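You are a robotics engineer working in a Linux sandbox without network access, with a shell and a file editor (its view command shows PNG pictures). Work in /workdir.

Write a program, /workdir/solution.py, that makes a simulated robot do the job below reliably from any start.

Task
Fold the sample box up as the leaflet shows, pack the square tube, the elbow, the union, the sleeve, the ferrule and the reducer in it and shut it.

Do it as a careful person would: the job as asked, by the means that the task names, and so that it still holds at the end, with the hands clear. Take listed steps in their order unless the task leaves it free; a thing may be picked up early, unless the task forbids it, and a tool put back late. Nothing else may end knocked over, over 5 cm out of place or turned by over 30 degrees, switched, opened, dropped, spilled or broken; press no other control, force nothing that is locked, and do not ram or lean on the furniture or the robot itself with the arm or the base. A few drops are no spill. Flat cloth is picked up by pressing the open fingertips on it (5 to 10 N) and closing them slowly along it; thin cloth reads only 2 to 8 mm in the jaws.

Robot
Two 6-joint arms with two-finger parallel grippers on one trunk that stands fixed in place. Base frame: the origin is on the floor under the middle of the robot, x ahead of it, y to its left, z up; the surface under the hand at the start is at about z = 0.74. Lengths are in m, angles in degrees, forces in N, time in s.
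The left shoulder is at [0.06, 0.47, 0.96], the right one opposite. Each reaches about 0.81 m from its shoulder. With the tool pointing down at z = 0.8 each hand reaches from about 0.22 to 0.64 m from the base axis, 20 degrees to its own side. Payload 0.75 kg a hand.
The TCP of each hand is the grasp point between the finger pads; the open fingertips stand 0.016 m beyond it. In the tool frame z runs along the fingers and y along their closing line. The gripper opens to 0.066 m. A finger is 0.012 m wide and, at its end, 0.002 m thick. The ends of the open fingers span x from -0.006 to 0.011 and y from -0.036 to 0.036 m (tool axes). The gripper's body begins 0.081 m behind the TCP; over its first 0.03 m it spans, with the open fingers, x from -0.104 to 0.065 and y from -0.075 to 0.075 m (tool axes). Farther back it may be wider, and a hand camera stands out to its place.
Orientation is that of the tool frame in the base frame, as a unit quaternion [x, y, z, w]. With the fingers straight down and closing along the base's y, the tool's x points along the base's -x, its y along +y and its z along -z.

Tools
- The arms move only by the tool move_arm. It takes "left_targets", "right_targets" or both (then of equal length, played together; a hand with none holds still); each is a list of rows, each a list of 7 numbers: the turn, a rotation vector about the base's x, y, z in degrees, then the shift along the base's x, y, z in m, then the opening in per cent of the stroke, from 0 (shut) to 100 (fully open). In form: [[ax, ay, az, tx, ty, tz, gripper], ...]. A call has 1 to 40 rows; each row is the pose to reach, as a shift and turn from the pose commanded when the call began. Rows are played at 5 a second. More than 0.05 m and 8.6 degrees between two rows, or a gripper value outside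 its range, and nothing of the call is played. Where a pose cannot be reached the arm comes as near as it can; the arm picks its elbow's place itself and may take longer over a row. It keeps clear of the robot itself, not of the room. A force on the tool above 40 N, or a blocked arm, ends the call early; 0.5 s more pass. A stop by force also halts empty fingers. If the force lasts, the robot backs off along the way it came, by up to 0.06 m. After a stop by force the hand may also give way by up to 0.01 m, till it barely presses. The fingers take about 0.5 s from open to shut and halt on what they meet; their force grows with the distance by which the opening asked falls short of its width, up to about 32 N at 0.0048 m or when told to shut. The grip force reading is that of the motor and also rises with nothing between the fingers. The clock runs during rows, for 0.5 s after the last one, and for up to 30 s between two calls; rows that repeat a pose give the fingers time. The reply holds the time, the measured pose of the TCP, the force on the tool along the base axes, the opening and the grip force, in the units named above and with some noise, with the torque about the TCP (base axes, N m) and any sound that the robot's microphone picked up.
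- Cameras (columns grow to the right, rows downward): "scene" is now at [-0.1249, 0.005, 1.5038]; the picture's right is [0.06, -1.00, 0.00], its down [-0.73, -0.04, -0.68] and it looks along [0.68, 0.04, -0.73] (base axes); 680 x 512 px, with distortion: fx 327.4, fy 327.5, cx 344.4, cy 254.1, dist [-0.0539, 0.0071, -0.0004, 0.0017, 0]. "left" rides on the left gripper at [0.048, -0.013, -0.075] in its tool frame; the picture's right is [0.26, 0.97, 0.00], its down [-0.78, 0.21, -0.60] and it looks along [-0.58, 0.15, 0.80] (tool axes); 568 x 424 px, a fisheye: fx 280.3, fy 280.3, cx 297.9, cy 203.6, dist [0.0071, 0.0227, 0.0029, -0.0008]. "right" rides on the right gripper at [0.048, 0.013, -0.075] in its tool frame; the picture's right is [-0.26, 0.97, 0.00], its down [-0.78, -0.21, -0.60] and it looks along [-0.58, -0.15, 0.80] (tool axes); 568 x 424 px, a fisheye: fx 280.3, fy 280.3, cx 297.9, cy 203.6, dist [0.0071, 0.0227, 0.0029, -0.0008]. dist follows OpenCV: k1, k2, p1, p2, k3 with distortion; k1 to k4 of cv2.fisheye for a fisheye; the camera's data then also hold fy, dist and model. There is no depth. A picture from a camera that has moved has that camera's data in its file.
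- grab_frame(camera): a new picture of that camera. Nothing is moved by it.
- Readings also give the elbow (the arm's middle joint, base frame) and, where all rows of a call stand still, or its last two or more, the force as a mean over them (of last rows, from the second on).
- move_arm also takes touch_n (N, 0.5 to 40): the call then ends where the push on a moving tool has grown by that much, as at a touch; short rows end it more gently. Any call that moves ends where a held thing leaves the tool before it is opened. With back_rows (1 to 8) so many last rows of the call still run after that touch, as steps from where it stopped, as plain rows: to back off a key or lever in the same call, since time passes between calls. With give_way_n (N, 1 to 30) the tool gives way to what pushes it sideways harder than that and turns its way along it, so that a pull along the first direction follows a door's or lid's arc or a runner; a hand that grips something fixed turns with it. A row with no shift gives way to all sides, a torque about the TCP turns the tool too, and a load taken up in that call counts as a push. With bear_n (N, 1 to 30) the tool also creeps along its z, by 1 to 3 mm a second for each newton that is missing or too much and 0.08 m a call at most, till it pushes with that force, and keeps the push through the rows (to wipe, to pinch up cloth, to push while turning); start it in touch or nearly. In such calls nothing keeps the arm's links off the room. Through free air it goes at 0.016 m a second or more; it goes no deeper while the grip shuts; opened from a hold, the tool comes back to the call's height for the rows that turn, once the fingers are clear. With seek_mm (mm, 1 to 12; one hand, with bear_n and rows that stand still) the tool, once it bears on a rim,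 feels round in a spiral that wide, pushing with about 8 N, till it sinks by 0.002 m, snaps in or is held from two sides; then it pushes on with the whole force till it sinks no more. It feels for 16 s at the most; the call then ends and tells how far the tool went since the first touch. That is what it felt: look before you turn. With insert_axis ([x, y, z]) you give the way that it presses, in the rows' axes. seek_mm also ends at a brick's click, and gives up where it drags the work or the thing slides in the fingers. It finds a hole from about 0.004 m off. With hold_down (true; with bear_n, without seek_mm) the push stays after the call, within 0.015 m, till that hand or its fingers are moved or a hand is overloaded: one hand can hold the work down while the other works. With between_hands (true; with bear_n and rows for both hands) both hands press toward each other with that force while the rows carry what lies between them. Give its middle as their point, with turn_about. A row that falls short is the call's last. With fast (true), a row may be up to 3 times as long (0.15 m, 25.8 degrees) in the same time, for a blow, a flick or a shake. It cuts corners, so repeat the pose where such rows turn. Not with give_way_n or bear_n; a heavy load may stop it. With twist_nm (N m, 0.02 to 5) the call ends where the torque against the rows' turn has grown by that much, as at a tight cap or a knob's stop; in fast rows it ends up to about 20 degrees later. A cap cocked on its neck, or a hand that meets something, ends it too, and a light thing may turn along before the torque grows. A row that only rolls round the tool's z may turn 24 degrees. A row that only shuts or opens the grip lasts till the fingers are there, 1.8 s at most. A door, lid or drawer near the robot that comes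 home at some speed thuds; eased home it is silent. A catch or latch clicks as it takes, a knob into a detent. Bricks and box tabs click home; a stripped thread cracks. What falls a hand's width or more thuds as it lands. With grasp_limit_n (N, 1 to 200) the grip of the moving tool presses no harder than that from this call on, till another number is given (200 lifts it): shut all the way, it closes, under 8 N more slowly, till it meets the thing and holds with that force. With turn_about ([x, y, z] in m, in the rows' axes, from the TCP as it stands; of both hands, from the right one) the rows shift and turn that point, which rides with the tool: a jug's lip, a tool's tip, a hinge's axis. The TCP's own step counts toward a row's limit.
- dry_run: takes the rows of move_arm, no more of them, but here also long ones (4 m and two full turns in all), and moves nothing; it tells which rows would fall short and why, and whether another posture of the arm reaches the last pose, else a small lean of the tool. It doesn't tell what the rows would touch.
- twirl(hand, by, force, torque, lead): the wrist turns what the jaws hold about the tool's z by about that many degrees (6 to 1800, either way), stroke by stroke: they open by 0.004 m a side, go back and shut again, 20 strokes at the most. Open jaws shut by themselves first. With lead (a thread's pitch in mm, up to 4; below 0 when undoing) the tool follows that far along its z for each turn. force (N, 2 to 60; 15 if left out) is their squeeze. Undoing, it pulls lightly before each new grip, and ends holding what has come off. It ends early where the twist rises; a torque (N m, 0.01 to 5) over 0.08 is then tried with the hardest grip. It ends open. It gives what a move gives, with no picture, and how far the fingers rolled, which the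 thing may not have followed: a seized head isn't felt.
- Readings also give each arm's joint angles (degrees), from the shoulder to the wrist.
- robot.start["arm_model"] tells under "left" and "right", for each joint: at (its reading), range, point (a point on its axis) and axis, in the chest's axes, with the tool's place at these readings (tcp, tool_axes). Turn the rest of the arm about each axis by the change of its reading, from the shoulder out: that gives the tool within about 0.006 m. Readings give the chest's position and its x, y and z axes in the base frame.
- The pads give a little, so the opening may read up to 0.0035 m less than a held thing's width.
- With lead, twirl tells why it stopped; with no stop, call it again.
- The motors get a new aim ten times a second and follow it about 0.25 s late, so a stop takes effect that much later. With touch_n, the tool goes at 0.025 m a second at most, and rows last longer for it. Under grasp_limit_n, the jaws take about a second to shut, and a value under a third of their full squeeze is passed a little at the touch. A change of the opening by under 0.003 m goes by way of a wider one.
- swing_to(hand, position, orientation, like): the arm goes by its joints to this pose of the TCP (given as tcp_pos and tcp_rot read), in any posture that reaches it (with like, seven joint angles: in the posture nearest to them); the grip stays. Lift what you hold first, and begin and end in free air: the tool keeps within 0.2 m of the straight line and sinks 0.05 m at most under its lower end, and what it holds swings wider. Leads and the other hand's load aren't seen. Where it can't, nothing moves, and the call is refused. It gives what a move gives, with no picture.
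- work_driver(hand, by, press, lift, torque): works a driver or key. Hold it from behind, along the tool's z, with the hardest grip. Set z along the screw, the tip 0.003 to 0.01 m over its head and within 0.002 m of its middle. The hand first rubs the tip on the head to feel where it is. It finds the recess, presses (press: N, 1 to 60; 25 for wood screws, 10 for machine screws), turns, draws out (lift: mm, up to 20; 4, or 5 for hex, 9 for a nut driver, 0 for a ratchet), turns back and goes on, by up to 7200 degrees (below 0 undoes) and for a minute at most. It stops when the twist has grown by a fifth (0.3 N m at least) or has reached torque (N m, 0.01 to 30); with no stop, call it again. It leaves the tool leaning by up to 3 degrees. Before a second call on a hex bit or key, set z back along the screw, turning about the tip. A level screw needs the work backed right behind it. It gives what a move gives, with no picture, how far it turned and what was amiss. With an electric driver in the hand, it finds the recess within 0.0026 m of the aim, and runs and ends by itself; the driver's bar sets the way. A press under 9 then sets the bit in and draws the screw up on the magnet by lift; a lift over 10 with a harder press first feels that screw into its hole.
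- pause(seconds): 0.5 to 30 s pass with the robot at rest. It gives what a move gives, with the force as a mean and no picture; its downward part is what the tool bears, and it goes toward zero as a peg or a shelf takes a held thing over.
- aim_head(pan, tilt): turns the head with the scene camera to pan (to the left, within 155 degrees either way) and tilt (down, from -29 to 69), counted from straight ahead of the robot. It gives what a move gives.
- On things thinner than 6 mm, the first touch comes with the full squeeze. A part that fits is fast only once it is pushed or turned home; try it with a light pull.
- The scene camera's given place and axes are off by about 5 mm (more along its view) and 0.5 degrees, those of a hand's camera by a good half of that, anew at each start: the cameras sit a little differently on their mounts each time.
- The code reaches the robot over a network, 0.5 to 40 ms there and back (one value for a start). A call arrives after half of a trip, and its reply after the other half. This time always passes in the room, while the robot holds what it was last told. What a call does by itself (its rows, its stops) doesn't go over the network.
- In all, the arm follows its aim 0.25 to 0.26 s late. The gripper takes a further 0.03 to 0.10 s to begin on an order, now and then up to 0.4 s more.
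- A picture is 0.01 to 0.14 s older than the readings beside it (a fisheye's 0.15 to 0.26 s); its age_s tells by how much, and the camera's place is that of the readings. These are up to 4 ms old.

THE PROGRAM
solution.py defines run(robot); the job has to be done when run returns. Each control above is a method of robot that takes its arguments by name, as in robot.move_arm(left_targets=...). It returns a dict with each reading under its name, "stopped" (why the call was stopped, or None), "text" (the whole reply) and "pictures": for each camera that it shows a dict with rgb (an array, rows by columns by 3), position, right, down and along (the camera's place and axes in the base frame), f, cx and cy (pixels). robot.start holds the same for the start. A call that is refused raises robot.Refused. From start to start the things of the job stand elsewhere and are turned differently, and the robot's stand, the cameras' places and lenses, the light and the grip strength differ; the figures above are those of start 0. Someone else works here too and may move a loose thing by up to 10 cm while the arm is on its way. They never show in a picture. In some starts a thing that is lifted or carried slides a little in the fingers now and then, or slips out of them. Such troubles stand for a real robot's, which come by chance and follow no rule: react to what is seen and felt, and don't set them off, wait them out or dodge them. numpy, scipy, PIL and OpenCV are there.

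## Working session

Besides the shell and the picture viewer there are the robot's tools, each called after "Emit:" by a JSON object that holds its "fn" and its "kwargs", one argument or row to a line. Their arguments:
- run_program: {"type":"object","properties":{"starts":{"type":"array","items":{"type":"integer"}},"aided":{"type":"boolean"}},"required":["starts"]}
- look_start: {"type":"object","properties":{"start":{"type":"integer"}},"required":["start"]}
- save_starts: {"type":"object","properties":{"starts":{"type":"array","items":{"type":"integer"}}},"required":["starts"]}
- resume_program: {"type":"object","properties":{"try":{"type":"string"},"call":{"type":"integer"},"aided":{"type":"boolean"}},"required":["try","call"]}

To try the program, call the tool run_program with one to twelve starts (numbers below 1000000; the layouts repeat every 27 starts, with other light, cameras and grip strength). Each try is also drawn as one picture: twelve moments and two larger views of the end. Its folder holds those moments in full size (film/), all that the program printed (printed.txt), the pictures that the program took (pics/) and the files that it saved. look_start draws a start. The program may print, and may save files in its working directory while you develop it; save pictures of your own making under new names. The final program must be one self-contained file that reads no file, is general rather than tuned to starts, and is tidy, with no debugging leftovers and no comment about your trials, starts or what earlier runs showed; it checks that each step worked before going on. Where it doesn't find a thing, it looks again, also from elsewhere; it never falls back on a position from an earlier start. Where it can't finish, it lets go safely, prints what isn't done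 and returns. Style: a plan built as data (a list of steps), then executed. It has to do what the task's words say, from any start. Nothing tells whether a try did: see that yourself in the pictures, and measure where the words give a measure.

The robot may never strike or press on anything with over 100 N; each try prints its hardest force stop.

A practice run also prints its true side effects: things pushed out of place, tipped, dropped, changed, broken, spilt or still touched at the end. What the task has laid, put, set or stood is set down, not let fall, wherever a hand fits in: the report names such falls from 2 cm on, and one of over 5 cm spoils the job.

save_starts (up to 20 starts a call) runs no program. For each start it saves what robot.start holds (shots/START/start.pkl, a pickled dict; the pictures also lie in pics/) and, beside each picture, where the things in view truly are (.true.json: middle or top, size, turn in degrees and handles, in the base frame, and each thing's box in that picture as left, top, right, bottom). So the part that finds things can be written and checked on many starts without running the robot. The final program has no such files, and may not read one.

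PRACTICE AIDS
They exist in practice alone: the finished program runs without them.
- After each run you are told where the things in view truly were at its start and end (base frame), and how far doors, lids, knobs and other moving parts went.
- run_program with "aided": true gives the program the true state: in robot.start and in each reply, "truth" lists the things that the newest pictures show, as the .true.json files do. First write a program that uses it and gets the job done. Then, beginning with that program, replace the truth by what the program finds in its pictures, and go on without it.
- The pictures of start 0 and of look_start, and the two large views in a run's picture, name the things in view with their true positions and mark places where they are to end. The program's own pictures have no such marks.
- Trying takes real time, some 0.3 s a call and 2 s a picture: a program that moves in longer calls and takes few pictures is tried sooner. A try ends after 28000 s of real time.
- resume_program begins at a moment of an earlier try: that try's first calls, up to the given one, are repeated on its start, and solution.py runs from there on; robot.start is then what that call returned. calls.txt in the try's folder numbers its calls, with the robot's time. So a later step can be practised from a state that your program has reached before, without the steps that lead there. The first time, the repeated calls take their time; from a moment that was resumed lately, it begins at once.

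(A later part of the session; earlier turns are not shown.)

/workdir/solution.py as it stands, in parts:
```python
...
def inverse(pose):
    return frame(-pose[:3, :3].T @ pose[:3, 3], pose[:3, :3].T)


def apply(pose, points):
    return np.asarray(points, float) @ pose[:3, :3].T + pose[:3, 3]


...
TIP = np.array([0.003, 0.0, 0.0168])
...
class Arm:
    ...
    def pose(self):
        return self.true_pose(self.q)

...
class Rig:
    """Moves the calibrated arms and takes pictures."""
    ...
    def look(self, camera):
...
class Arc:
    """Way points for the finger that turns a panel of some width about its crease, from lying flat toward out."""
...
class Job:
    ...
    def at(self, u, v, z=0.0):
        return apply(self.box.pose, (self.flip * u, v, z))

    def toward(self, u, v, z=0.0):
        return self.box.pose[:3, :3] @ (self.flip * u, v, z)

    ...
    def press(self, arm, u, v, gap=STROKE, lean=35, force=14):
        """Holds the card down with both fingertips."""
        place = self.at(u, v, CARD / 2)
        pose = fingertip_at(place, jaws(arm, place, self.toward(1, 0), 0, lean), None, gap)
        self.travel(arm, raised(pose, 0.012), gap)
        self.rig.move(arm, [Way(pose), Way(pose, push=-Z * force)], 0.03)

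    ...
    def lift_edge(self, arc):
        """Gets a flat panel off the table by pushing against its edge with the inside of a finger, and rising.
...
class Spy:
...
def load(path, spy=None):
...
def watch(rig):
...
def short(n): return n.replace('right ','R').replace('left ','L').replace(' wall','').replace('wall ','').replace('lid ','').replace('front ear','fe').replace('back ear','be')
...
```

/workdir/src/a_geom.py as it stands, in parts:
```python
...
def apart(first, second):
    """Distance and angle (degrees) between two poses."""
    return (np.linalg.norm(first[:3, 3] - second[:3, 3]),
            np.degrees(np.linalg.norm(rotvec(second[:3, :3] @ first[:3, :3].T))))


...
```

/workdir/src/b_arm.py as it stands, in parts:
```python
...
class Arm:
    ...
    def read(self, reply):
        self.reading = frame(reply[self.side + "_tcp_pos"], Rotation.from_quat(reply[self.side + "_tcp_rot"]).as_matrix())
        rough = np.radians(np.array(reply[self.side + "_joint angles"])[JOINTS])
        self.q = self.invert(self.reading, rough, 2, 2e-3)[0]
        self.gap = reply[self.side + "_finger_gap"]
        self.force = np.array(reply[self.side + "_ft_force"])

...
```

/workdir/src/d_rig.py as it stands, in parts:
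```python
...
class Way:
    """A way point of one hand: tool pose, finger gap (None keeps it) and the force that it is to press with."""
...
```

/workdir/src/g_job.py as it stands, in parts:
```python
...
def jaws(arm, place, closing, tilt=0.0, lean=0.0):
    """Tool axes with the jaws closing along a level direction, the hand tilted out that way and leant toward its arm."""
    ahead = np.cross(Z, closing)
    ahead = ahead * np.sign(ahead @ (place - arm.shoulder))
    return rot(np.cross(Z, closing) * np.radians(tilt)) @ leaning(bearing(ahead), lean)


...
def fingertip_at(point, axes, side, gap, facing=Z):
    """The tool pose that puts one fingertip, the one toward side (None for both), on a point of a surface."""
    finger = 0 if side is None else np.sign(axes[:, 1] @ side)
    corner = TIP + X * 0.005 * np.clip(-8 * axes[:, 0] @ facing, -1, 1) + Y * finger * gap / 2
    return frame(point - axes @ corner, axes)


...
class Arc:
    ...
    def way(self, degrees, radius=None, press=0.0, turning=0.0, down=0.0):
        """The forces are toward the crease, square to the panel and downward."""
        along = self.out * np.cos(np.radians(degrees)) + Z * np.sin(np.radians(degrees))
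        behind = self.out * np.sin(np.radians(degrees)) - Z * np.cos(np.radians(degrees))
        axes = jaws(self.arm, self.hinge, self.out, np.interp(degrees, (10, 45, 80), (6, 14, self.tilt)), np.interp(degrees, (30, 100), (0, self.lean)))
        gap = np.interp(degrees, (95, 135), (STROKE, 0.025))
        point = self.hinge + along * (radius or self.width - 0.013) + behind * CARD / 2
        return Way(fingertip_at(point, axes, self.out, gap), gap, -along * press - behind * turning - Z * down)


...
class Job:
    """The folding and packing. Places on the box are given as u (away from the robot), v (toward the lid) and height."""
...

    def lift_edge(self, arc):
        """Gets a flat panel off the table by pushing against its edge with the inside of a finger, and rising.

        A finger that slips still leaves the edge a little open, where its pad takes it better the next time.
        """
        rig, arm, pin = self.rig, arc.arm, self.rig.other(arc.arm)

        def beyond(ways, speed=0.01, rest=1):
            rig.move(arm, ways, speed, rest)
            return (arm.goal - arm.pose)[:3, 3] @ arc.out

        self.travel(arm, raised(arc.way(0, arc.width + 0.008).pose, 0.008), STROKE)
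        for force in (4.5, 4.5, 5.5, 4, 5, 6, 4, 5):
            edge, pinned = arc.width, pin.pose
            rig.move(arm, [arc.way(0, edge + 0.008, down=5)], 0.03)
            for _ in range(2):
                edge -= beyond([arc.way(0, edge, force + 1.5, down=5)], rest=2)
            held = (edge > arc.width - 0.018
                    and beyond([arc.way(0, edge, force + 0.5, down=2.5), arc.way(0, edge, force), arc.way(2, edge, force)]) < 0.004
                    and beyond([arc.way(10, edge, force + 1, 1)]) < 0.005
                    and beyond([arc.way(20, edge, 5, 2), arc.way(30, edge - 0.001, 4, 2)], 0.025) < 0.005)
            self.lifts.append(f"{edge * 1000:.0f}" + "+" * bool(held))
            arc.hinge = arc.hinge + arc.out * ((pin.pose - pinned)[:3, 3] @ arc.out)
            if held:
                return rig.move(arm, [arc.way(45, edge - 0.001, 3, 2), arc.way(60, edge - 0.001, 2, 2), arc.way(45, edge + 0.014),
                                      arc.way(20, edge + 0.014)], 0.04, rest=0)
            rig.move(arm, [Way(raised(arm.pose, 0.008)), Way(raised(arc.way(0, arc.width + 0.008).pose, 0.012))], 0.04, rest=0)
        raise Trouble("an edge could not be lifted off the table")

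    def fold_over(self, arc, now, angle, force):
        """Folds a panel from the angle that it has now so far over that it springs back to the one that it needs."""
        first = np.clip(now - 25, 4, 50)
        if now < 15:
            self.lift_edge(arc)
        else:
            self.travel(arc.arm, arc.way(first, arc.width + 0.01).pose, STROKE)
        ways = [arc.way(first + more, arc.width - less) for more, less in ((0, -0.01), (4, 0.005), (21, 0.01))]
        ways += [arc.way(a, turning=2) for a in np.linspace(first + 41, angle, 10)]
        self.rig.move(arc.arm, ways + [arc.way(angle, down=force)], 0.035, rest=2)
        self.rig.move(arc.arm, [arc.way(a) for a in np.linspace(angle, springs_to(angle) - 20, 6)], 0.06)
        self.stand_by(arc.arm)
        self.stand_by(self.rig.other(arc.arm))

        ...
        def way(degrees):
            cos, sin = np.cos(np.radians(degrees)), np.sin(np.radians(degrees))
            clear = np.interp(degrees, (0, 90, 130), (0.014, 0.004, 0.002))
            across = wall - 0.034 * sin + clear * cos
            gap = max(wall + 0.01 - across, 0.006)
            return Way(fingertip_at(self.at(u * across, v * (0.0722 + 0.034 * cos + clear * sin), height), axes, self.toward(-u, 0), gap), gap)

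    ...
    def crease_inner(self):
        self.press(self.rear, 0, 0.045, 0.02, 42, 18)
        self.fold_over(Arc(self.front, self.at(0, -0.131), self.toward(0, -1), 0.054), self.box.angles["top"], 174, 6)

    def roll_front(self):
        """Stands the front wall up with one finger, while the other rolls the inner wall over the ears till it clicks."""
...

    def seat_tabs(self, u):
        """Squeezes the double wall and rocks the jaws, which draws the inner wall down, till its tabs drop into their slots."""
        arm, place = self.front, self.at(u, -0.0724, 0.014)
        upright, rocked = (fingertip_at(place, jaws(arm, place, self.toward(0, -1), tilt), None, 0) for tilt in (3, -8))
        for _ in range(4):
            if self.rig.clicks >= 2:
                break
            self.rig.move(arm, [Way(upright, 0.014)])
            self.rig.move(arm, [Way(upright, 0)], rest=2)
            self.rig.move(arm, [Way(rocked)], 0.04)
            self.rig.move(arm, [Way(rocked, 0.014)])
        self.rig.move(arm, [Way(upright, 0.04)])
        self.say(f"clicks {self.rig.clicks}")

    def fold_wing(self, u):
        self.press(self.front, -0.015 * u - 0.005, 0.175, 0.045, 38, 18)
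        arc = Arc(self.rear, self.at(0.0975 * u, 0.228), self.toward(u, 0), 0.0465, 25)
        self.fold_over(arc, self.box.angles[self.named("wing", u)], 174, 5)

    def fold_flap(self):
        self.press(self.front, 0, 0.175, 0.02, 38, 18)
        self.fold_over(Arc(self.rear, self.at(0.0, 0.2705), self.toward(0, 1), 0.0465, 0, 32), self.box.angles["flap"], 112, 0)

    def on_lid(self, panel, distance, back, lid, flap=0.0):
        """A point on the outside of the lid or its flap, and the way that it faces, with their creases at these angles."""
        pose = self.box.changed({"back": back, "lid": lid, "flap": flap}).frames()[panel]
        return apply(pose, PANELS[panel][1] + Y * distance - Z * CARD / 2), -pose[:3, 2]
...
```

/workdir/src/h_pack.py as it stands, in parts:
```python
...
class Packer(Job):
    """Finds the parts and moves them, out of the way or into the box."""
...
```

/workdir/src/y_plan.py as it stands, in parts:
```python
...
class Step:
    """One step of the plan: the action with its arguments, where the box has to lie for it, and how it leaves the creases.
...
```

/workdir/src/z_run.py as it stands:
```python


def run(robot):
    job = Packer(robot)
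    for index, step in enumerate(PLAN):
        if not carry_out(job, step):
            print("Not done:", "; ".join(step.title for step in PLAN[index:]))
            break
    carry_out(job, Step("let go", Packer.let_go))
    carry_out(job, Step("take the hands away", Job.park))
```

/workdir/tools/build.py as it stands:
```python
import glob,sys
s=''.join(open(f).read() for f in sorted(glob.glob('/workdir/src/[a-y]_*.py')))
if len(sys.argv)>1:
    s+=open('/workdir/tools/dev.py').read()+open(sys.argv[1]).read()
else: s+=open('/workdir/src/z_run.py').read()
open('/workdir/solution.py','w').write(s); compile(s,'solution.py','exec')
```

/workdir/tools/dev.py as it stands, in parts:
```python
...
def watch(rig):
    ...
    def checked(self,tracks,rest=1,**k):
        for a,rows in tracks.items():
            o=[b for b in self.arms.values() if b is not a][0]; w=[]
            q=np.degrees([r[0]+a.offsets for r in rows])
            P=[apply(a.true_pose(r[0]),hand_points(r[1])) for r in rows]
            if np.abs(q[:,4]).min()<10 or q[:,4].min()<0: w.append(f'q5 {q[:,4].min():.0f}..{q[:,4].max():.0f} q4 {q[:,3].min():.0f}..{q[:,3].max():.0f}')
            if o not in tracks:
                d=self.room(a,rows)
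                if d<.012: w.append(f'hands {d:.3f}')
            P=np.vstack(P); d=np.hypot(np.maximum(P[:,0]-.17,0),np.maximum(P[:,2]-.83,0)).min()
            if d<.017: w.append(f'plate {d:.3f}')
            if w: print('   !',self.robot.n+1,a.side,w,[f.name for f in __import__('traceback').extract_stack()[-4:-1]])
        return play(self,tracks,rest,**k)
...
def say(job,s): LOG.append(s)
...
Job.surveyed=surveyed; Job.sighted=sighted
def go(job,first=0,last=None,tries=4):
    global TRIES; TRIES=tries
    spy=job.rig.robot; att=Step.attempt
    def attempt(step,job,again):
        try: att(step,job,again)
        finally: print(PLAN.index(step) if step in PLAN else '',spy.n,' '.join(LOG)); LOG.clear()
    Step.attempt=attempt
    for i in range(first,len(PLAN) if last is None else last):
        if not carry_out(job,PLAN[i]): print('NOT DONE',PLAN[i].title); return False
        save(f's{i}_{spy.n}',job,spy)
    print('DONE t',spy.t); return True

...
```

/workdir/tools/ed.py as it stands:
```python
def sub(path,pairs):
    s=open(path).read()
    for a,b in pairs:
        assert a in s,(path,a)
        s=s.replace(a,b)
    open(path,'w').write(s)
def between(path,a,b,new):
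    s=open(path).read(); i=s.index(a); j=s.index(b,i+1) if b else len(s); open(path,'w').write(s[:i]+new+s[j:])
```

```bash
cd /workdir && sed -n '/def lift_edge/,/def fold_side/p' runs/034_start12/solution.py; sed -n '/def crease_inner/,/def roll_front/p' runs/034_start12/solution.py; cat runs/034_start12/printed.txt | head -30; sed -n '235,292p' runs/058_start5/calls.txt | cut -c1-100 | awk 'NR%4==1'
```

```text
    def lift_edge(self, arc, room=0.006):
        """Gets a flat panel off the table by pushing against its edge with the inside of a finger, and rising.

        The first, small lift only leaves the edge a little open, where the finger's pad takes it better.
        """
        rig, arm, width = self.rig, arc.arm, arc.width

        def beyond():
            return (arm.goal - arm.pose)[:3, 3] @ arc.out

        above = Way(raised(arc.way(0, width + room).pose, 0.008), STROKE)
        self.travel(arm, above.pose, STROKE)
        for attempt in range(7):
            rig.move(arm, [arc.way(0, width + 0.006, down=4)], 0.03)
            rig.move(arm, [arc.way(0, width, 7.5, down=4)], 0.01, rest=2)
            touch = beyond()
            rig.move(arm, [arc.way(0, width, 6, down=2), arc.way(0, width, 5), arc.way(2.5, width, 5)], 0.01)
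            if attempt and beyond() < touch + 0.004:
                rig.move(arm, [arc.way(12, width, 6, 1.5)], 0.015)
                print("lift", attempt, round(touch * 1000, 1), round(beyond() * 1000, 1))
                if beyond() < touch + 0.005:
                    return
            slipped = beyond() > touch + 0.004
            rig.move(arm, [arc.way(12, width - 0.005), above] if slipped else [arc.way(2.5, width + 0.006)], 0.04, rest=0)
        raise Trouble("an edge could not be lifted off the table")

    def fold_over(self, arc, angle, force):
        """Folds a flat panel so far over that it springs back to about upright."""
        self.lift_edge(arc)
        ways = arc.rising() + [arc.way(a, turning=2) for a in np.linspace(75, angle, 8)] + [arc.way(angle, down=force)]
        self.rig.move(arc.arm, ways, 0.035, rest=2)
        self.probe("folded", ("scene",))
        self.rig.move(arc.arm, [arc.way(a) for a in np.linspace(angle, 70, 6)], 0.06)
        self.probe("back", ("scene",))
        self.stand_by(arc.arm)
        self.probe("away", ("scene",))

    def fold_side(self, u):
    def crease_inner(self):
        self.press(self.rear, 0, 0.045, 0.02, 42, 18)
        self.fold_over(Arc(self.front, self.at(0, -0.131), self.toward(0, -1), 0.054), 174, 6)
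        self.box.angles |= {"top": 70, "inner": 4}
        self.track({"front": 10, "top": 15, "inner": 5})

    def roll_front(self):
lift 1 6.6 7.0
165 ~folded 404 8 179.0 t0 Rfe 101 Lfe 100 inner 14 top 158 l d[-1, 1, 0] F[2, -2, 8] g24
167 ~back 404 8 179.0 t0 Rfe 91 Lfe 92 top 84 l d[1, 0, 0] F[10, -9, -4] g66
169 ~away 404 8 179.0 t0 Rfe 91 Lfe 92 l d[1, 0, 0] F[8, -8, -2] g66
172 track 0.85: box 403 10 180.0 / 404 8 179 t0 | front 3 top 73 inner 16/2 Rside 86/85 Rfe 91/91 Rbe 91/92 Lside 81/81 Lfe 93/92 Lbe 91/91
== saved e after call 172 t=250.9
179 ~[-0.1  0.9  0.5] 403 7 180.0 t0 Rfe 91 Lfe 92 front 70 top 70 l d[-1, -2, 0] F[10, -5, -8] g66
181 ~[0.2 0.7 0.2] 403 7 180.0 t0 Lfe 92 front 81 top 70 l d[-1, 0, 0] F[-10, 10, 4] g66
183 ~[-0.   0.9  0.6] 403 7 180.0 t0 Lfe 98 front 84 top 70 l d[0, 0, -1] F[-8, 8, 4] g66
185 ~[-0.5  1.6  0.4] 403 7 180.0 t0 Lfe 100 front 87 top 69 l d[1, -2, 2] F[1, 1, 5] g53
187 ~[0.1 1.3 0.8] 403 7 180.0 t0 Lfe 100 front 83 inner 4 top 87 l d[-2, 1, -2] F[-7, 8, 3] g46
189 ~[0.5 0.7 0.5] 403 7 180.0 t0 Lfe 100 front 84 inner 5 top 94 l d[-1, 1, -1] F[-11, 10, 3] g44
191 ~[ 1.1 -0.2 -1.1] 403 7 180.0 t0 Lfe 100 front 85 inner 11 top 93 l d[0, 0, 2] F[-13, 13, 6] g42
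193 ~[ 1.9 -1.2 -4.5] 403 7 180.0 t0 Lfe 101 front 87 inner 19 top 87 l d[1, -2, 6] F[-13, 14, 12] g40
195 ~[ 2.1 -1.5 -6.5] 403 7 180.0 t0 Lfe 101 front 89 inner 48 top 68 l d[1, -3, 7] F[-8, 8, 13] g37
  [196 move_arm t=283.4] stopped in row 2 (left hand): the held t ['stopped in row 2 (left hand): the held thing left the tool; the commanded pose is now the measured one']
198 ~[ 1.3 -0.8 -3.2] 404 7 180.0 t0 Rfe 90 Lfe 90 front 89 inner 64 top 87 l d[-1, 2, -6] F[2, -1, -5] g28
200 ~[ 1.5 -1.8 -6.6] 404 7 179.0 t0 Lfe 90 front 90 inner 46 top 86 l d[5, -2, 14] F[8, -7, -6] g23
202 ~[ 1.1 -1.7 -6.7] 405 6 179.0 t0 Lfe 90 front 89 inner 49 top 89 l d[7, -3, 17] F[-9, 10, 2] g19
204 ~[ 0.9 -1.6 -6.8] 405 6 179.0 t0 Lfe 90 front 90 inner 66 top 98 l d[7, -3, 17] F[13, -9, -6] g10
207 ~shut 405 6 179.0 t1 Lfe 90 front 89 inner 73 top 92 l d[8, -3, 20] F[11, -9, -8] g9
214 track 0.81: box 404 8 179.2 / 405 5 179 t0 | front 93/89 top 101/93 inner 85/72 Rside 91/90 Rfe 89 Rbe 91/92 Lside 90/90 Lfe 91 Lbe 90/91
== saved f after call 214 t=299.2
235 488.8 s move_arm
239 490.3 s grab_frame
243 505.3 s move_arm
247 513.1 s move_arm
251 519.4 s move_arm
255 523.4 s move_arm
259 527.8 s move_arm
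263 533.0 s move_arm
267 538.4 s move_arm
271 543.6 s move_arm
275 554.1 s move_arm
279 560.0 s move_arm
283 567.5 s move_arm
287 569.0 s grab_frame
291 583.2 s move_arm
```

View /workdir/runs/058_start5/film.png

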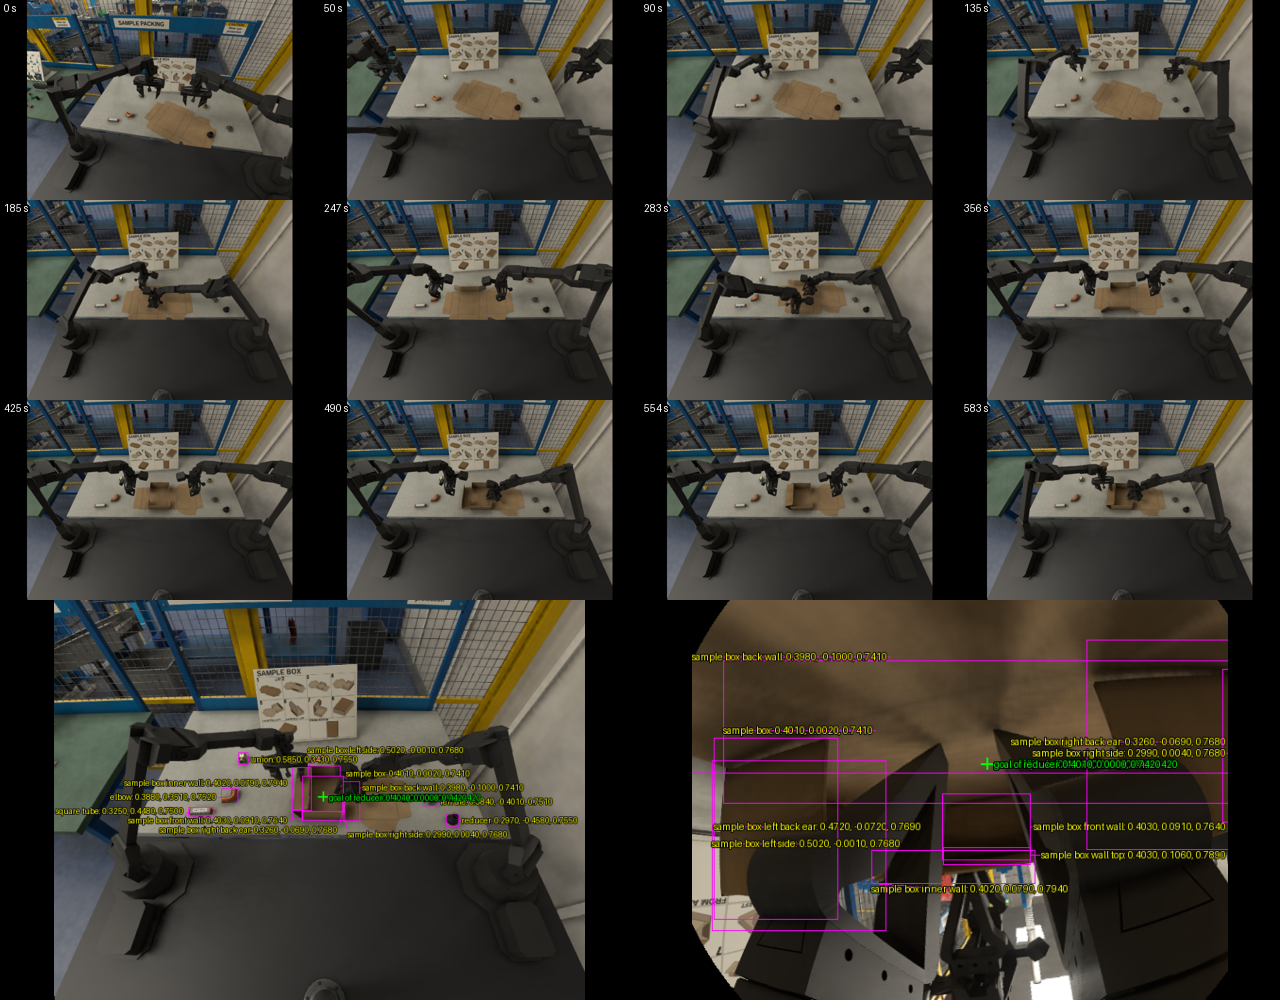

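```bash
cd /workdir && sed -n '/^class Arc/,/^# ---/p' runs/034_start12/solution.py; ls runs/058_start12/*.pkl runs/058_start5/s*.pkl runs/058_start10/s*.pkl | grep '/s[0-9]' | tr '\n' ' '
cat > exp/e11.py <<'E'
def stepwise(job,cams=('left',),every=1):
    mv=Rig.move
    def move(rig,arm,ways,speed=.06,rest=1):
        for i in range(0,len(ways),every):
            mv(rig,arm,ways[i:i+every],speed,rest); c=arm.side
            rig.look(c); t=rig.robot.truth; tip=apply(inverse(job.box.pose),apply(arm.pose,TIP+Y*np.sign(arm.pose[:3,1]@job.toward(0,-1))*arm.gap/2))
            print(rig.robot.n,'tip',(tip[1:]*1000).round().astype(int).tolist(),'d',(job.box.pose[:3,:3].T@(arm.pose-arm.goal)[:3,3]*1000)[1:].round().astype(int).tolist(),f'g{arm.gap*1000:.0f}',*[f"{short(n)[4:] if 0 else short(n)} {t[n]['now']:.0f}" for n in ('front wall','wall top','inner wall') if t[n]['call']==rig.robot.n])
    Rig.move=move
def run(robot):
    spy=Spy(robot); job=load('/workdir/runs/058_start12/s8_161.pkl',spy); watch(job.rig)
    job.press(job.rear, 0, 0.045, 0.02, 42, 18); stepwise(job)
    job.lift_edge(Arc(job.front, job.at(0, -0.131), job.toward(0, -1), 0.054))
E
python3 tools/build.py exp/e11.py
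```

```text
class Arc:
    """Way points for the finger that turns a panel of some width about its crease, from lying flat toward out."""

    def __init__(self, arm, hinge, out, width, lean=0.0):
        self.arm, self.hinge, self.out, self.width, self.lean = arm, hinge, out, width, lean

    def way(self, degrees, radius=None, press=0.0, turning=0.0, down=0.0):
        """The forces are toward the crease, square to the panel and downward."""
        along = self.out * np.cos(np.radians(degrees)) + Z * np.sin(np.radians(degrees))
        behind = self.out * np.sin(np.radians(degrees)) - Z * np.cos(np.radians(degrees))
        axes = jaws(self.arm, self.hinge, self.out, np.interp(degrees, (10, 45), (6, 14)), np.interp(degrees, (30, 100), (0, self.lean)))
        gap = np.interp(degrees, (95, 135), (STROKE, 0.025))
        point = self.hinge + along * (radius or self.width - 0.013) + behind * CARD / 2
        return Way(fingertip_at(point, axes, self.out, gap), gap, -along * press - behind * turning - Z * down)

    def rising(self):
        """From a lifted edge on, till the finger is behind the panel."""
        return [self.way(degrees, self.width - less, press, 2) for degrees, less, press in
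                ((20, 0.001, 5), (32, 0.002, 4), (45, 0.005, 2), (60, 0.013, 0))]


# ---------------------------------------------------------------- the job
runs/058_start10/s0_27.pkl runs/058_start10/s1_29.pkl runs/058_start10/s2_67.pkl runs/058_start10/s3_109.pkl runs/058_start10/s4_145.pkl runs/058_start10/s5_162.pkl runs/058_start10/s6_172.pkl runs/058_start10/s7_182.pkl runs/058_start10/s8_192.pkl runs/058_start12/s0_27.pkl runs/058_start12/s1_29.pkl runs/058_start12/s2_47.pkl runs/058_start12/s3_77.pkl runs/058_start12/s4_114.pkl runs/058_start12/s5_131.pkl runs/058_start12/s6_141.pkl runs/058_start12/s7_151.pkl runs/058_start12/s8_161.pkl runs/058_start5/s0_27.pkl runs/058_start5/s1_29.pkl runs/058_start5/s2_65.pkl runs/058_start5/s3_126.pkl runs/058_start5/s4_163.pkl runs/058_start5/s5_180.pkl runs/058_start5/s6_190.pkl runs/058_start5/s7_200.pkl runs/058_start5/s8_210.pkl runs/058_start5/s9_234.pkl 
```

Emit:
{"fn": "resume_program", "kwargs": {
  "try": "runs/058_start12",
  "call": 161,
  "aided": true
}}

```text
start 12: the program ran to its end; ended at 372 s after 31 calls; force stops 0; side effects: sample box is still touched; picture: runs/059_start12/film.png
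truly, at the start (base frame, m): sample box middle [0.409, 0.037, 0.741], turned -180.0 degrees; square tube middle [0.642, 0.426, 0.75], turned 44.0 degrees; sample box inside top [0.409, 0.036, 0.742], turned -180.0 degrees; elbow middle [0.422, 0.386, 0.752], turned -74.0 degrees; union middle [0.674, 0.343, 0.755], turned -92.0 degrees; sleeve middle [0.631, -0.371, 0.75], turned 3.0 degrees; ferrule middle [0.408, -0.326, 0.751], turned -142.0 degrees; reducer middle [0.309, -0.344, 0.755], turned -159.0 degrees; sample box inner wall middle [0.408, 0.198, 0.741], turned to -0.0 degrees (shut 90.0, open 0.0); sample box wall top middle [0.408, 0.169, 0.741], turned to -0.0 degrees (shut 90.0, open 0.0); sample box front wall middle [0.408, 0.139, 0.741], turned to -0.0 degrees (shut 90.0, open 0.0); sample box right lid wing middle [0.292, -0.167, 0.741], turned to 0.0 degrees (shut 90.0, open 0.0); sample box right front ear middle [0.281, 0.138, 0.741], turned to -0.0 degrees (shut 90.0, open 0.0); sample box right back ear middle [0.282, -0.064, 0.741], turned to 0.0 degrees (shut 90.0, open 0.0); sample box lid middle [0.41, -0.162, 0.741], turned to 0.0 degrees (shut 90.0, open 0.0); sample box back wall middle [0.41, -0.064, 0.741], turned to -0.0 degrees (shut 90.0, open 0.0)
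truly, at the end (base frame, m): sample box middle [0.416, 0.023, 0.741], turned -178.0 degrees; square tube middle [0.642, 0.426, 0.75], turned 44.0 degrees; sample box inside top [0.416, 0.022, 0.742], turned -178.0 degrees; elbow middle [0.422, 0.386, 0.752], turned -74.0 degrees; union middle [0.674, 0.343, 0.755], turned -92.0 degrees; sleeve middle [0.631, -0.371, 0.75], turned 3.0 degrees; ferrule middle [0.466, -0.397, 0.751], turned -170.0 degrees; reducer middle [0.348, -0.416, 0.755], turned 171.0 degrees; sample box inner wall middle [0.41, 0.182, 0.751], turned to 7.4 degrees (shut 90.0, open 0.0); sample box back wall middle [0.419, -0.078, 0.741], turned to 0.2 degrees (shut 90.0, open 0.0); sample box wall top middle [0.411, 0.154, 0.744], turned to 4.2 degrees (shut 90.0, open 0.0); sample box front wall middle [0.412, 0.125, 0.742], turned to 3.1 degrees (shut 90.0, open 0.0); sample box right back ear middle [0.343, -0.052, 0.77], turned to 89.7 degrees (shut 90.0, open 0.0); sample box left back ear middle [0.494, -0.045, 0.771], turned to 92.2 degrees (shut 90.0, open 0.0); sample box left front ear middle [0.489, 0.097, 0.771], turned to 91.8 degrees (shut 90.0, open 0.0); sample box right side middle [0.312, 0.02, 0.768], turned to 84.1 degrees (shut 90.0, open 0.0)
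truly, parts that move: sample box inner wall turns from 90 (shut) to 0 (open) degrees: -0 at the start, -0.1 to 23.7 on the way, 7.4 at the end; sample box wall top turns from 90 (shut) to 0 (open) degrees: -0 at the start, -0.1 to 18.8 on the way, 4.2 at the end; sample box front wall turns from 90 (shut) to 0 (open) degrees: -0 at the start, -0.2 to 17.9 on the way, 3.1 at the end; sample box right lid wing turns from 90 (shut) to 0 (open) degrees: 0 at the start, 0 to 0.2 on the way, 0.2 at the end; sample box right front ear turns from 90 (shut) to 0 (open) degrees: -0 at the start, -57.4 to 172 on the way, 89.8 at the end; sample box right back ear turns from 90 (shut) to 0 (open) degrees: 0 at the start, -32.2 to 170.8 on the way, 89.7 at the end; sample box lid turns from 90 (shut) to 0 (open) degrees: 0 at the start, -0.1 to 0.2 on the way, -0.1 at the end; sample box back wall turns from 90 (shut) to 0 (open) degrees: -0 at the start, -0.3 to 0.2 on the way, 0.2 at the end
168 tip [-195, -2] d [-1, -1] g66 front 0 top 0 inner 0
170 tip [-189, -2] d [-4, -1] g66 front 0 top -0 inner -0
172 tip [-189, -2] d [0, 0] g66 front 0 top -0 inner -0
174 tip [-189, -1] d [0, 0] g66 front 0 top -0 inner -0
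176 tip [-188, 0] d [0, 1] g66 front 1 top -0 inner -0
178 tip [-188, 1] d [1, 0] g66 front 1 top -0 inner -0
180 tip [-187, 7] d [0, -2] g66 front 3 top 2 inner 2
182 tip [-183, 21] d [2, 2] g66 front -0 top 12 inner 13
184 tip [-176, 29] d [4, 1] g66 front 0 top 16 inner 22
186 tip [-166, 39] d [3, 0] g66 front 12 top 15 inner 21
188 tip [-153, 50] d [3, 1] g66 front 18 top 19 inner 24
190 tip [-179, 50] d [0, 0] g66 front 3 top 4 inner 7
192 tip [-196, 24] d [0, 1] g66 front 3 top 4 inner 7
```

```bash
cd /workdir && cat >> tools/dev.py <<'E'
def stepwise(job,every=1,names=('front wall','wall top','inner wall'),cam=None):
    mv=Rig.move; last=['']
    def move(rig,arm,ways,speed=.06,rest=1):
        for i in range(0,len(ways),every):
            mv(rig,arm,ways[i:i+every],speed,rest)
            rig.look(cam or arm.side); t=rig.robot.truth; sg=np.sign(arm.pose[:3,1]@job.toward(0,-1))
            tips=[(apply(inverse(job.box.pose),apply(arm.pose,TIP+Y*s*sg*arm.gap/2))[1:]*1000).round().astype(int).tolist() for s in (1,-1)]
            print(rig.robot.n,*tips,'d',(job.box.pose[:3,:3].T@(arm.pose-arm.goal)[:3,3]*1000)[1:].round().astype(int).tolist(),*[f"{short(n)[0]}{t[n]['now']:.0f}" for n in names if t[n]['call']==rig.robot.n],'c'*rig.clicks)
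    Rig.move=move
    return lambda: setattr(Rig,'move',mv)
E
cat > exp/e11.py <<'E'
def run(robot):
    spy=Spy(robot); job=load('/workdir/runs/058_start5/s9_234.pkl',spy); watch(job.rig)
    p=Job.press
    def press(*a): p(*a); stepwise(job,3)
    Job.press=press
    job.roll_front()
E
python3 tools/build.py exp/e11.py
```

```text
(no output)
```

Emit:
{"fn": "resume_program", "kwargs": {
  "try": "runs/058_start5",
  "call": 234,
  "aided": true
}}

```text
start 5: the program ran to its end; ended at 559 s after 81 calls; force stops 0; side effects: none; picture: runs/060_start5/film.png
truly, at the start (base frame, m): sample box middle [0.403, 0.02, 0.741], turned 157.0 degrees; square tube middle [0.325, 0.448, 0.75], turned -87.0 degrees; sample box inside top [0.403, 0.019, 0.742], turned 157.0 degrees; elbow middle [0.387, 0.34, 0.752], turned -139.0 degrees; union middle [0.61, 0.312, 0.755], turned 28.0 degrees; sleeve middle [0.571, -0.245, 0.75], turned 154.0 degrees; ferrule middle [0.384, -0.401, 0.751], turned -20.0 degrees; reducer middle [0.312, -0.253, 0.757], turned -94.0 degrees; sample box back wall middle [0.364, -0.073, 0.741], turned to 0.0 degrees (shut 90.0, open 0.0); sample box lid middle [0.326, -0.164, 0.741], turned to -0.0 degrees (shut 90.0, open 0.0); sample box right back ear middle [0.246, -0.023, 0.741], turned to 0.0 degrees (shut 90.0, open 0.0); sample box right lid wing middle [0.215, -0.121, 0.741], turned to 0.0 degrees (shut 90.0, open 0.0); sample box left back ear middle [0.482, -0.122, 0.741], turned to 0.0 degrees (shut 90.0, open 0.0); sample box left lid wing middle [0.434, -0.213, 0.741], turned to 0.0 degrees (shut 90.0, open 0.0); sample box right front ear middle [0.325, 0.163, 0.741], turned to -0.0 degrees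 (shut 90.0, open 0.0); sample box right side middle [0.285, 0.07, 0.741], turned to -0.0 degrees (shut 90.0, open 0.0)
truly, at the end (base frame, m): sample box middle [0.396, 0.004, 0.741], turned 179.0 degrees; square tube middle [0.325, 0.448, 0.75], turned -87.0 degrees; sample box inside top [0.396, 0.003, 0.742], turned 179.0 degrees; elbow middle [0.389, 0.35, 0.752], turned -83.0 degrees; union middle [0.586, 0.34, 0.755], turned 0.0 degrees; sleeve middle [0.577, -0.399, 0.75], turned 124.0 degrees; ferrule middle [0.384, -0.401, 0.751], turned -20.0 degrees; reducer middle [0.297, -0.46, 0.755], turned -138.0 degrees; sample box wall top middle [0.398, 0.111, 0.785], turned to 69.8 degrees (shut 90.0, open 0.0); sample box inner wall middle [0.397, 0.085, 0.795], turned to 41.3 degrees (shut 90.0, open 0.0); sample box front wall middle [0.397, 0.096, 0.762], turned to 51.6 degrees (shut 90.0, open 0.0); sample box lid middle [0.393, -0.195, 0.741], turned to 0.0 degrees (shut 90.0, open 0.0); sample box right lid wing middle [0.275, -0.197, 0.741], turned to 0.2 degrees (shut 90.0, open 0.0); sample box right front ear middle [0.27, 0.108, 0.741], turned to 0.4 degrees (shut 90.0, open 0.0); sample box back wall middle [0.395, -0.097, 0.741], turned to -0.0 degrees (shut 90.0, open 0.0); sample box lid flap middle [0.392, -0.289, 0.741], turned to 0.3 degrees (shut 90.0, open 0.0)
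truly, parts that move: sample box back wall turns from 90 (shut) to 0 (open) degrees: 0 at the start, -0.1 to 0.3 on the way, -0 at the end; sample box lid turns from 90 (shut) to 0 (open) degrees: -0 at the start, -0.2 to 0.1 on the way, 0 at the end; sample box right back ear turns from 90 (shut) to 0 (open) degrees: 0 at the start, 0 to 0.5 on the way, 0.5 at the end; sample box right lid wing turns from 90 (shut) to 0 (open) degrees: 0 at the start, 0 to 0.2 on the way, 0.2 at the end; sample box left back ear turns from 90 (shut) to 0 (open) degrees: 0 at the start, -78.5 to 172 on the way, 90.3 at the end; sample box left lid wing turns from 90 (shut) to 0 (open) degrees: 0 at the start, 0 to 0.2 on the way, 0.2 at the end; sample box right front ear turns from 90 (shut) to 0 (open) degrees: -0 at the start, -0 to 0.4 on the way, 0.4 at the end; sample box right side turns from 90 (shut) to 0 (open) degrees: -0 at the start, -0 to 8 on the way, 0.4 at the end
244 [-130, 29] [-129, 29] d [-1, -1] f-0 t78 i10 
246 [-109, 67] [-108, 67] d [1, -1] f45 t46 i6 
248 [-121, 52] [-120, 51] d [1, -1] f24 t64 i6 
250 [-131, 7] [-66, 13] d [-1, 0] f18 t64 i6 
252 [-94, 38] [-31, 55] d [2, 3] f64 t68 i6 
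254 [-88, 38] [-42, 84] d [2, -2] f68 t68 i7 
256 [-81, 43] [-34, 89] d [0, 0] f80 t68 i7 
258 [-77, 44] [-31, 90] d [0, 1] f84 t68 i7 
260 [-76, 45] [-38, 83] d [2, 3] f86 t68 i7 
262 [-79, 39] [-38, 60] d [-1, -2] f81 t82 i10 
264 [-80, 36] [-38, 52] d [-2, -2] f78 t89 i16 
266 [-79, 36] [-37, 49] d [-1, 2] f80 t83 i25 
268 [-77, 36] [-37, 46] d [1, 6] f82 t81 i30 
270 [-74, 33] [-40, 40] d [3, 6] f86 t61 i60 
  [271 move_arm] stopped in row 2 (left hand): the held thing left the tool
274 [-77, 18] [-48, 24] d [0, -5] f89 t100 i50 
276 [-75, 17] [-53, 22] d [1, -4] f89 t100 i57 
278 [-74, 20] [-57, 23] d [2, -1] f89 t100 i63 
280 [-74, 21] [-59, 23] d [5, 0] f89 t99 i64 
282 [-74, 21] [-59, 22] d [6, 8] f89 t99 i65 
284 [-74, 21] [-59, 22] d [6, 8] f89 t98 i66 
286 [-75, 24] [-59, 22] d [5, 9] f90 t96 i69 
288 [-75, 24] [-59, 22] d [5, 9] f89 t96 i68 
290 [-74, 21] [-59, 22] d [6, 7] f89 t96 i68 
292 [-74, 21] [-60, 22] d [5, 7] f89 t95 i70 
294 [-75, 23] [-59, 21] d [5, 8] f90 t91 i74 
296 [-75, 23] [-59, 21] d [5, 8] f90 t92 i73 
298 [-74, 20] [-59, 21] d [5, 6] f89 t93 i72 
300 [-74, 20] [-60, 21] d [5, 6] f89 t92 i74 
302 [-74, 22] [-60, 20] d [5, 7] f90 t87 i79 
304 [-75, 22] [-60, 20] d [4, 7] f89 t90 i76 
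306 [-74, 19] [-59, 20] d [5, 6] f89 t90 i76 
308 [-73, 19] [-60, 20] d [5, 6] f89 t89 i79 
310 [-74, 21] [-60, 20] d [5, 7] f90 t84 i84 
312 [-75, 22] [-59, 20] d [5, 7] f89 t92 i74 
314 [-92, 14] [-52, 16] d [1, 1] f89 t97 i60
```

```bash
cd /workdir && for r in 036 038 039 044 048; do echo == $r; grep -v "^  \[" runs/${r}_start12/printed.txt | cut -c1-150 | sed -e 's/ 179.0 t0//; s/ 180.0 t0//' | tail -n +1 | awk 'NR>4' | head -17; done; ls -ld --time-style=full-iso runs/057_start12 runs/058_start* runs/059* runs/060* | cut -c30-
```

```text
== 036
187 ~[0.  1.1 0.7] 404 7 top 88 front 83 Lfe 100 l d[-1, 1, -1] F[-8, 10, 4] g46 r d[-1, -4, 0] F[-1, 2, 24] g20
189 ~[ 0.7  0.3 -0.1] 404 7 top 95 front 83 Lfe 101 l d[-1, 1, 0] F[-11, 11, 3] g44 r d[-1, -4, 0] F[-2, 2, 25] g20
191 ~[ 1.3 -0.7 -1.9] 404 7 inner 11 top 93 front 84 Lfe 102 l d[0, 0, 3] F[-14, 16, 8] g42 r d[-1, -4, 0] F[-2, 2, 25] g20
193 ~[ 1.8 -1.2 -4.8] 404 7 inner 24 top 83 front 85 Lfe 102 l d[1, -2, 6] F[-13, 14, 13] g42 r d[-1, -4, 0] F[-1, 2, 25] g20
195 ~[ 1.8 -1.5 -6.6] 404 7 inner 58 top 58 front 88 Lfe 102 l d[2, -3, 8] F[-12, 12, 16] g36 r d[-1, -4, 0] F[0, 2, 26] g20
197 ~[ 1.5 -1.3 -6.7] 404 7 inner 90 top 35 front 91 Lfe 101 l d[2, -4, 10] F[-2, 2, 19] g30 r d[-1, -4, 0] F[-1, 1, 25] g20
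199 ~[ 1.3 -1.2 -6.8] 404 6 inner 106 top 33 front 91 Lfe 96 l d[2, -4, 9] F[2, -1, 19] g24 r d[0, -4, 0] F[-2, 2, 25] g20
201 ~[-0.   0.8 -1.2] 404 6 inner 88 top 82 front 89 Lfe 90 Rfe 90 l d[-3, 0, -9] F[-5, 3, 4] g16 r d[-1, -4, 0] F[-2, 0, 26] g20
203 ~[-1.1  3.   3.8] 404 7 inner 99 top 75 front 89 Lfe 90 Rfe 90 l d[-3, -2, -7] F[13, -18, -6] g10 r d[-1, -4, 1] F[-1, 2, 24] g20
206 ~shut 404 7 inner 106 top 74 front 90 Lfe 90 Rfe 90 l d[-3, -1, -7] F[4, -4, -7] g6 r d[-1, -4, 1] F[-1, 2, 27] g20
211 track 0.81: box 403 9 -179.9 / 404 7 180 t0 | front 93/90 top 85/73 inner 103/105 Rside 90/89 Rfe 91 Rbe 91/92 Lside 89/89 Lfe 92 Lbe 90/91
== saved f after call 211 t=296.4
== 038
   new 179 {"left joints allow a turn about the tool's z of": [210.0, -130.0], "right joints allow a turn about the tool's z of": [280.0, -60.0]}
   new 180 {"left joints allow a turn about the tool's z of": [160.0, -190.0], "right joints allow a turn about the tool's z of": [280.0, -60.0]}
   new 181 {"left joints allow a turn about the tool's z of": [160.0, -190.0], "right joints allow a turn about the tool's z of": [280.0, -60.0]}
   new 182 {"left joints allow a turn about the tool's z of": [160.0, -180.0], "right joints allow a turn about the tool's z of": [280.0, -60.0]}
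   new 183 {"left joints allow a turn about the tool's z of": [160.0, -190.0], "right joints allow a turn about the tool's z of": [280.0, -60.0]}
   new 184 {"left joints allow a turn about the tool's z of": [190.0, -150.0], "right joints allow a turn about the tool's z of": [280.0, -60.0]}
   new 185 {"left joints allow a turn about the tool's z of": [200.0, -140.0], "right joints allow a turn about the tool's z of": [280.0, -60.0]}
   new 186 {"left joints allow a turn about the tool's z of": [210.0, -140.0], "right joints allow a turn about the tool's z of": [280.0, -60.0]}
   new 187 {"left joints allow a turn about the tool's z of": [210.0, -130.0], "right joints allow a turn about the tool's z of": [280.0, -60.0]}
   new 188 {"left joints allow a turn about the tool's z of": [210.0, -130.0], "right joints allow a turn about the tool's z of": [280.0, -60.0]}
   new 189 {"left joints allow a turn about the tool's z of": [210.0, -130.0], "right joints allow a turn about the tool's z of": [280.0, -60.0]}
   new 190 {"left joints allow a turn about the tool's z of": [210.0, -130.0], "right joints allow a turn about the tool's z of": [280.0, -60.0]}
   new 191 {"left joints allow a turn about the tool's z of": [210.0, -130.0], "right joints allow a turn about the tool's z of": [280.0, -70.0], 'sto
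   new 194 {"left joints allow a turn about the tool's z of": [220.0, -130.0], "right joints allow a turn about the tool's z of": [280.0, -60.0]}
195 ~rolled 404 7 Lside 89 inner 96 Rfe 90 Lfe 90 top 77 front 89 l d[-2, -2, -6] F[14, -16, -6] g11
   new 196 {"left joints allow a turn about the tool's z of": [220.0, -130.0], "right joints allow a turn about the tool's z of": [280.0, -60.0]}
198 ~shut 404 7 Lside 89 inner 106 Rfe 90 Lfe 90 top 73 front 90 l d[-3, 0, -5] F[0, -2, -8] g7
== 039
200 ~let 405 7 inner 105 top 73 front 90 l d[0, 0, 0] F[-12, 14, 2] g14
   ! 201 left ['hands 0.015'] ['roll_front', 'seat_tabs', 'move']
   ! 203 left ['hands 0.015'] ['roll_front', 'seat_tabs', 'move']
204 ~rocked 405 7 inner 93 top 87 front 90 l d[-1, 0, 0] F[-14, 18, 2] g7
   ! 205 left ['hands 0.015'] ['roll_front', 'seat_tabs', 'move']
206 ~let 405 7 inner 92 top 87 front 90 l d[0, 0, 0] F[-10, 10, 2] g14
   ! 207 left ['hands 0.015'] ['roll_front', 'seat_tabs', 'move']
211 track 0.85: box 400 5 -179.5 / 401 3 180 t0 | front 91/90 top 86/87 inner 92/92 Rside 89 Rfe 88/90 Rbe 92/92 Lside 89 Lfe 93 Lbe 91
== saved f after call 211 t=308.5
217 track 0.87: box 392 75 -179.3 / 394 72 -180 t0 | front 91/90 top 89/87 inner 94/92 Rside 89/89 Rfe 91/90 Rbe 91 Lside 91/89 Lfe 88/90 Lbe 91
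   ! 219 left ['hands 0.002'] ['fold_wing', 'press', 'travel']
   ! 220 left ['hands 0.005'] ['fold_wing', 'press', 'move']
   ! 221 right ['hands 0.005'] ['fold_over', 'lift_edge', 'travel']
   new 221 {'stops so far': '1, the hardest at 40 N', 'stopped in row 4 (right hand)': 'the force on the tool passed its limit at 40 N (the readings a
Traceback (most recent call last):
== 044
lift 12 40.6 0
lift 30 40.6 0
lift 2 40.6 0.6
lift 12 40.6 1.4
lift 30 40.6 0.9
255 track 0.88: box 391 77 177.0 / 392 75 177 t0 | front 93 top 71 inner 101/102 Rside 89/89 Rfe 92 Rbe 91/91 Lside 90/89 Lfe 89 Lbe 91/91 Lwing 94/91
259 track 0.91: box 390 84 177.1 / 393 82 177 t0 | front 92/90 top 73/74 inner 101/102 Rside 90/89 Rfe 87/90 Rbe 92 Lside 90 Lfe 89/90 Lbe 90 Lwing 91
== saved w1 after call 259 t=382.2
265 track 0.86: box 434 77 179.0 / 436 74 178 t0 | front 91/90 top 73/74 inner 101/101 Rside 88 Rfe 88 Rbe 91 Lside 88/89 Lfe 87/90 Lbe 91 Lwing 91/91
Traceback (most recent call last):
  File "solution.py", line 1176, in run
    job.fold_wing(-1); job.stand_by(job.front); job.track(); save('w2',job,spy)
    ~~~~~~~~~~~~~^^^^
== 048
lift 4.5 42.2 True
263 track 0.89: box 395 78 177.9 / 396 76 177 t0 | front 92 top 89 inner 91 Rside 90/89 Rfe 88 Rbe 91/91 Lside 91/89 Lfe 88 Lbe 90/91 Lwing 93/91
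267 track 0.90: box 393 86 177.6 / 395 85 177 t0 | front 91/90 top 93/90 inner 93/89 Rside 90/89 Rfe 87/90 Rbe 91 Lside 91 Lfe 87 Lbe 90 Lwing 91/91
== saved w1 after call 267 t=394.6
273 track 0.90: box 465 110 178.1 / 467 107 178 t0 | front 90/90 top 89/90 inner 89/89 Rside 89 Rfe 91/90 Rbe 91 Lside 90/89 Lfe 87 Lbe 90 Lwing 91/91
lift 4.5 46.3 False
lift 4.5 47.7 True
297 track 0.87: box 460 119 -179.6 / 462 117 180 t0 | front 91 top 90 inner 91 Rside 90 Rfe 91 Rbe 91/91 Rwing 92/92 Lside 89/89 Lfe 87 Lbe 90/90 Lwin
301 track 0.88: box 455 126 179.9 / 457 124 179 t0 | front 91/90 top 93/90 inner 93/89 Rside 90/89 Rfe 87/90 Rbe 91 Rwing 93/92 Lside 90/89 Lfe 87 Lbe
== saved w2 after call 301 t=456.1
307 track 0.88: box 414 101 179.7 / 416 99 179 t0 | front 90/90 top 89/90 inner 89/89 Rside 89/89 Rfe 91/90 Rbe 90 Rwing 92/92 Lside 91 Lfe 85 Lbe 90 
lift 4.5 41.1 True
   ! 320 right ['hands 0.000'] ['fold_flap', 'fold_over', 'move']
Traceback (most recent call last):
```

```bash
cd /workdir && python3 - <<'E'
exec(open('tools/ed.py').read())
J='src/g_job.py'
sub(J,[('''    """Way points for the finger that turns a panel of some width about its crease, from lying flat toward out."""

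    def __init__(self, arm, hinge, out, width, lean=0.0, tilt=14.0):
        self.arm, self.hinge, self.out, self.width, self.lean, self.tilt = arm, hinge, out, width, lean, tilt
''','''    """Way points for the finger that turns a panel of some width about its crease, from lying flat toward out.

    The hand tilts out by the three tilts as the panel passes 10, 45 and 80 degrees.
    """

    def __init__(self, arm, hinge, out, width, lean=0.0, tilts=(6, 14, 14)):
        self.arm, self.hinge, self.out, self.width, self.lean, self.tilts = arm, hinge, out, width, lean, tilts
'''),('(6, 14, self.tilt))','self.tilts)'),('0.0465, 0, 32)','0.0465, 0, (6, 14, 32))'),
('def lift_edge(self, arc):','def lift_edge(self, arc, last=60):'),
('''                return rig.move(arm, [arc.way(45, edge - 0.001, 3, 2), arc.way(60, edge - 0.001, 2, 2), arc.way(45, edge + 0.014),
                                      arc.way(20, edge + 0.014)], 0.04, rest=0)
''','''                return rig.move(arm, [arc.way(a, edge - 0.001, 3, 2) for a in range(45, last + 1, 15)]
                                + [arc.way(a, edge + 0.014) for a in range(last - 15, last // 3, -15)], 0.04, rest=0)
'''),
('''        self.fold_over(Arc(self.front, self.at(0, -0.131), self.toward(0, -1), 0.054), self.box.angles["top"], 174, 6)
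''','''        arc = Arc(self.front, self.at(0, -0.131), self.toward(0, -1), 0.054, 0, (6, -16, -20))
        if self.box.angles["top"] < 30:
            self.lift_edge(arc, 90)
        self.fold_over(Arc(arc.arm, arc.hinge, arc.out, arc.width), 45, 174, 6)
'''),
('''        if now < 15:
            self.lift_edge(arc)
        else:
''','''        if now < 15:
            self.lift_edge(arc)
        elif not arc.arm.near(arc.way(first, arc.width + 0.01).pose):
'''.replace('elif not arc.arm.near(arc.way(first, arc.width + 0.01).pose):','elif apart(arc.arm.goal, arc.way(first).pose)[0] > 0.07:')),
])
between(J,'    def seat_tabs(','    def fold_wing(','''    def seat_tabs(self, u):
        """Squeezes the double wall and rocks the jaws, till the inner wall's tabs drop into their slots.

        Rocking outward lifts tabs that drag on the floor, rocking inward draws them down.
        """
        rig, arm, out = self.rig, self.front, self.toward(0, -1)

        def pinch(tilt, width, gap):
            place = self.at(u, -0.0754 + width / 2, 0.016)
            return Way(fingertip_at(place, jaws(arm, place, out, tilt), None, 0), gap)

        width = arm.gap
        for _ in range(7):
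            first, last = (-6, 10) if width > 0.009 else (4, -9)
            rig.move(arm, [pinch(first, width, width + 0.007)])
            rig.move(arm, [pinch(first, width, 0)], rest=2)
            rig.move(arm, [pinch(last, 0.006, 0)], 0.04)
            width = arm.gap
            self.say(f"w{width * 1000:.1f}")
            rig.move(arm, [pinch(last, width, width + 0.007)])
            if rig.clicks >= 2:
                break
        rig.move(arm, [pinch(3, width, 0.04)])
        self.say(f"clicks {self.rig.clicks}")

''')
sub('tools/dev.py',[("""for n in names if t[n]['call']==rig.robot.n],'c'*rig.clicks)""","""for n in names if n in t and t[n]['call']==rig.robot.n],'c'*rig.clicks,file=open('steps.txt','a'))"""),
("            if w: print(","            if w and not QUIET: print("),("LOG=[]\n","LOG=[]; QUIET=[1]\n")])
open('exp/e12.py','w').write('''
def run(robot):
    spy=Spy(robot); job=Packer(spy); watch(job.rig)
    if not go(job,0,9,tries=2): return
    undo=stepwise(job,2)
    if not go(job,9,11,tries=1): return
    undo(); go(job,11,tries=2)
''')
sub('tools/dev.py',[("    spy=job.rig.robot; att=Step.attempt\n","    spy=job.rig.robot; att=ATTEMPT\n"),("def go(job","ATTEMPT=Step.attempt\ndef go(job")])
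E
python3 tools/build.py exp/e12.py
```

```text
(no output)
```

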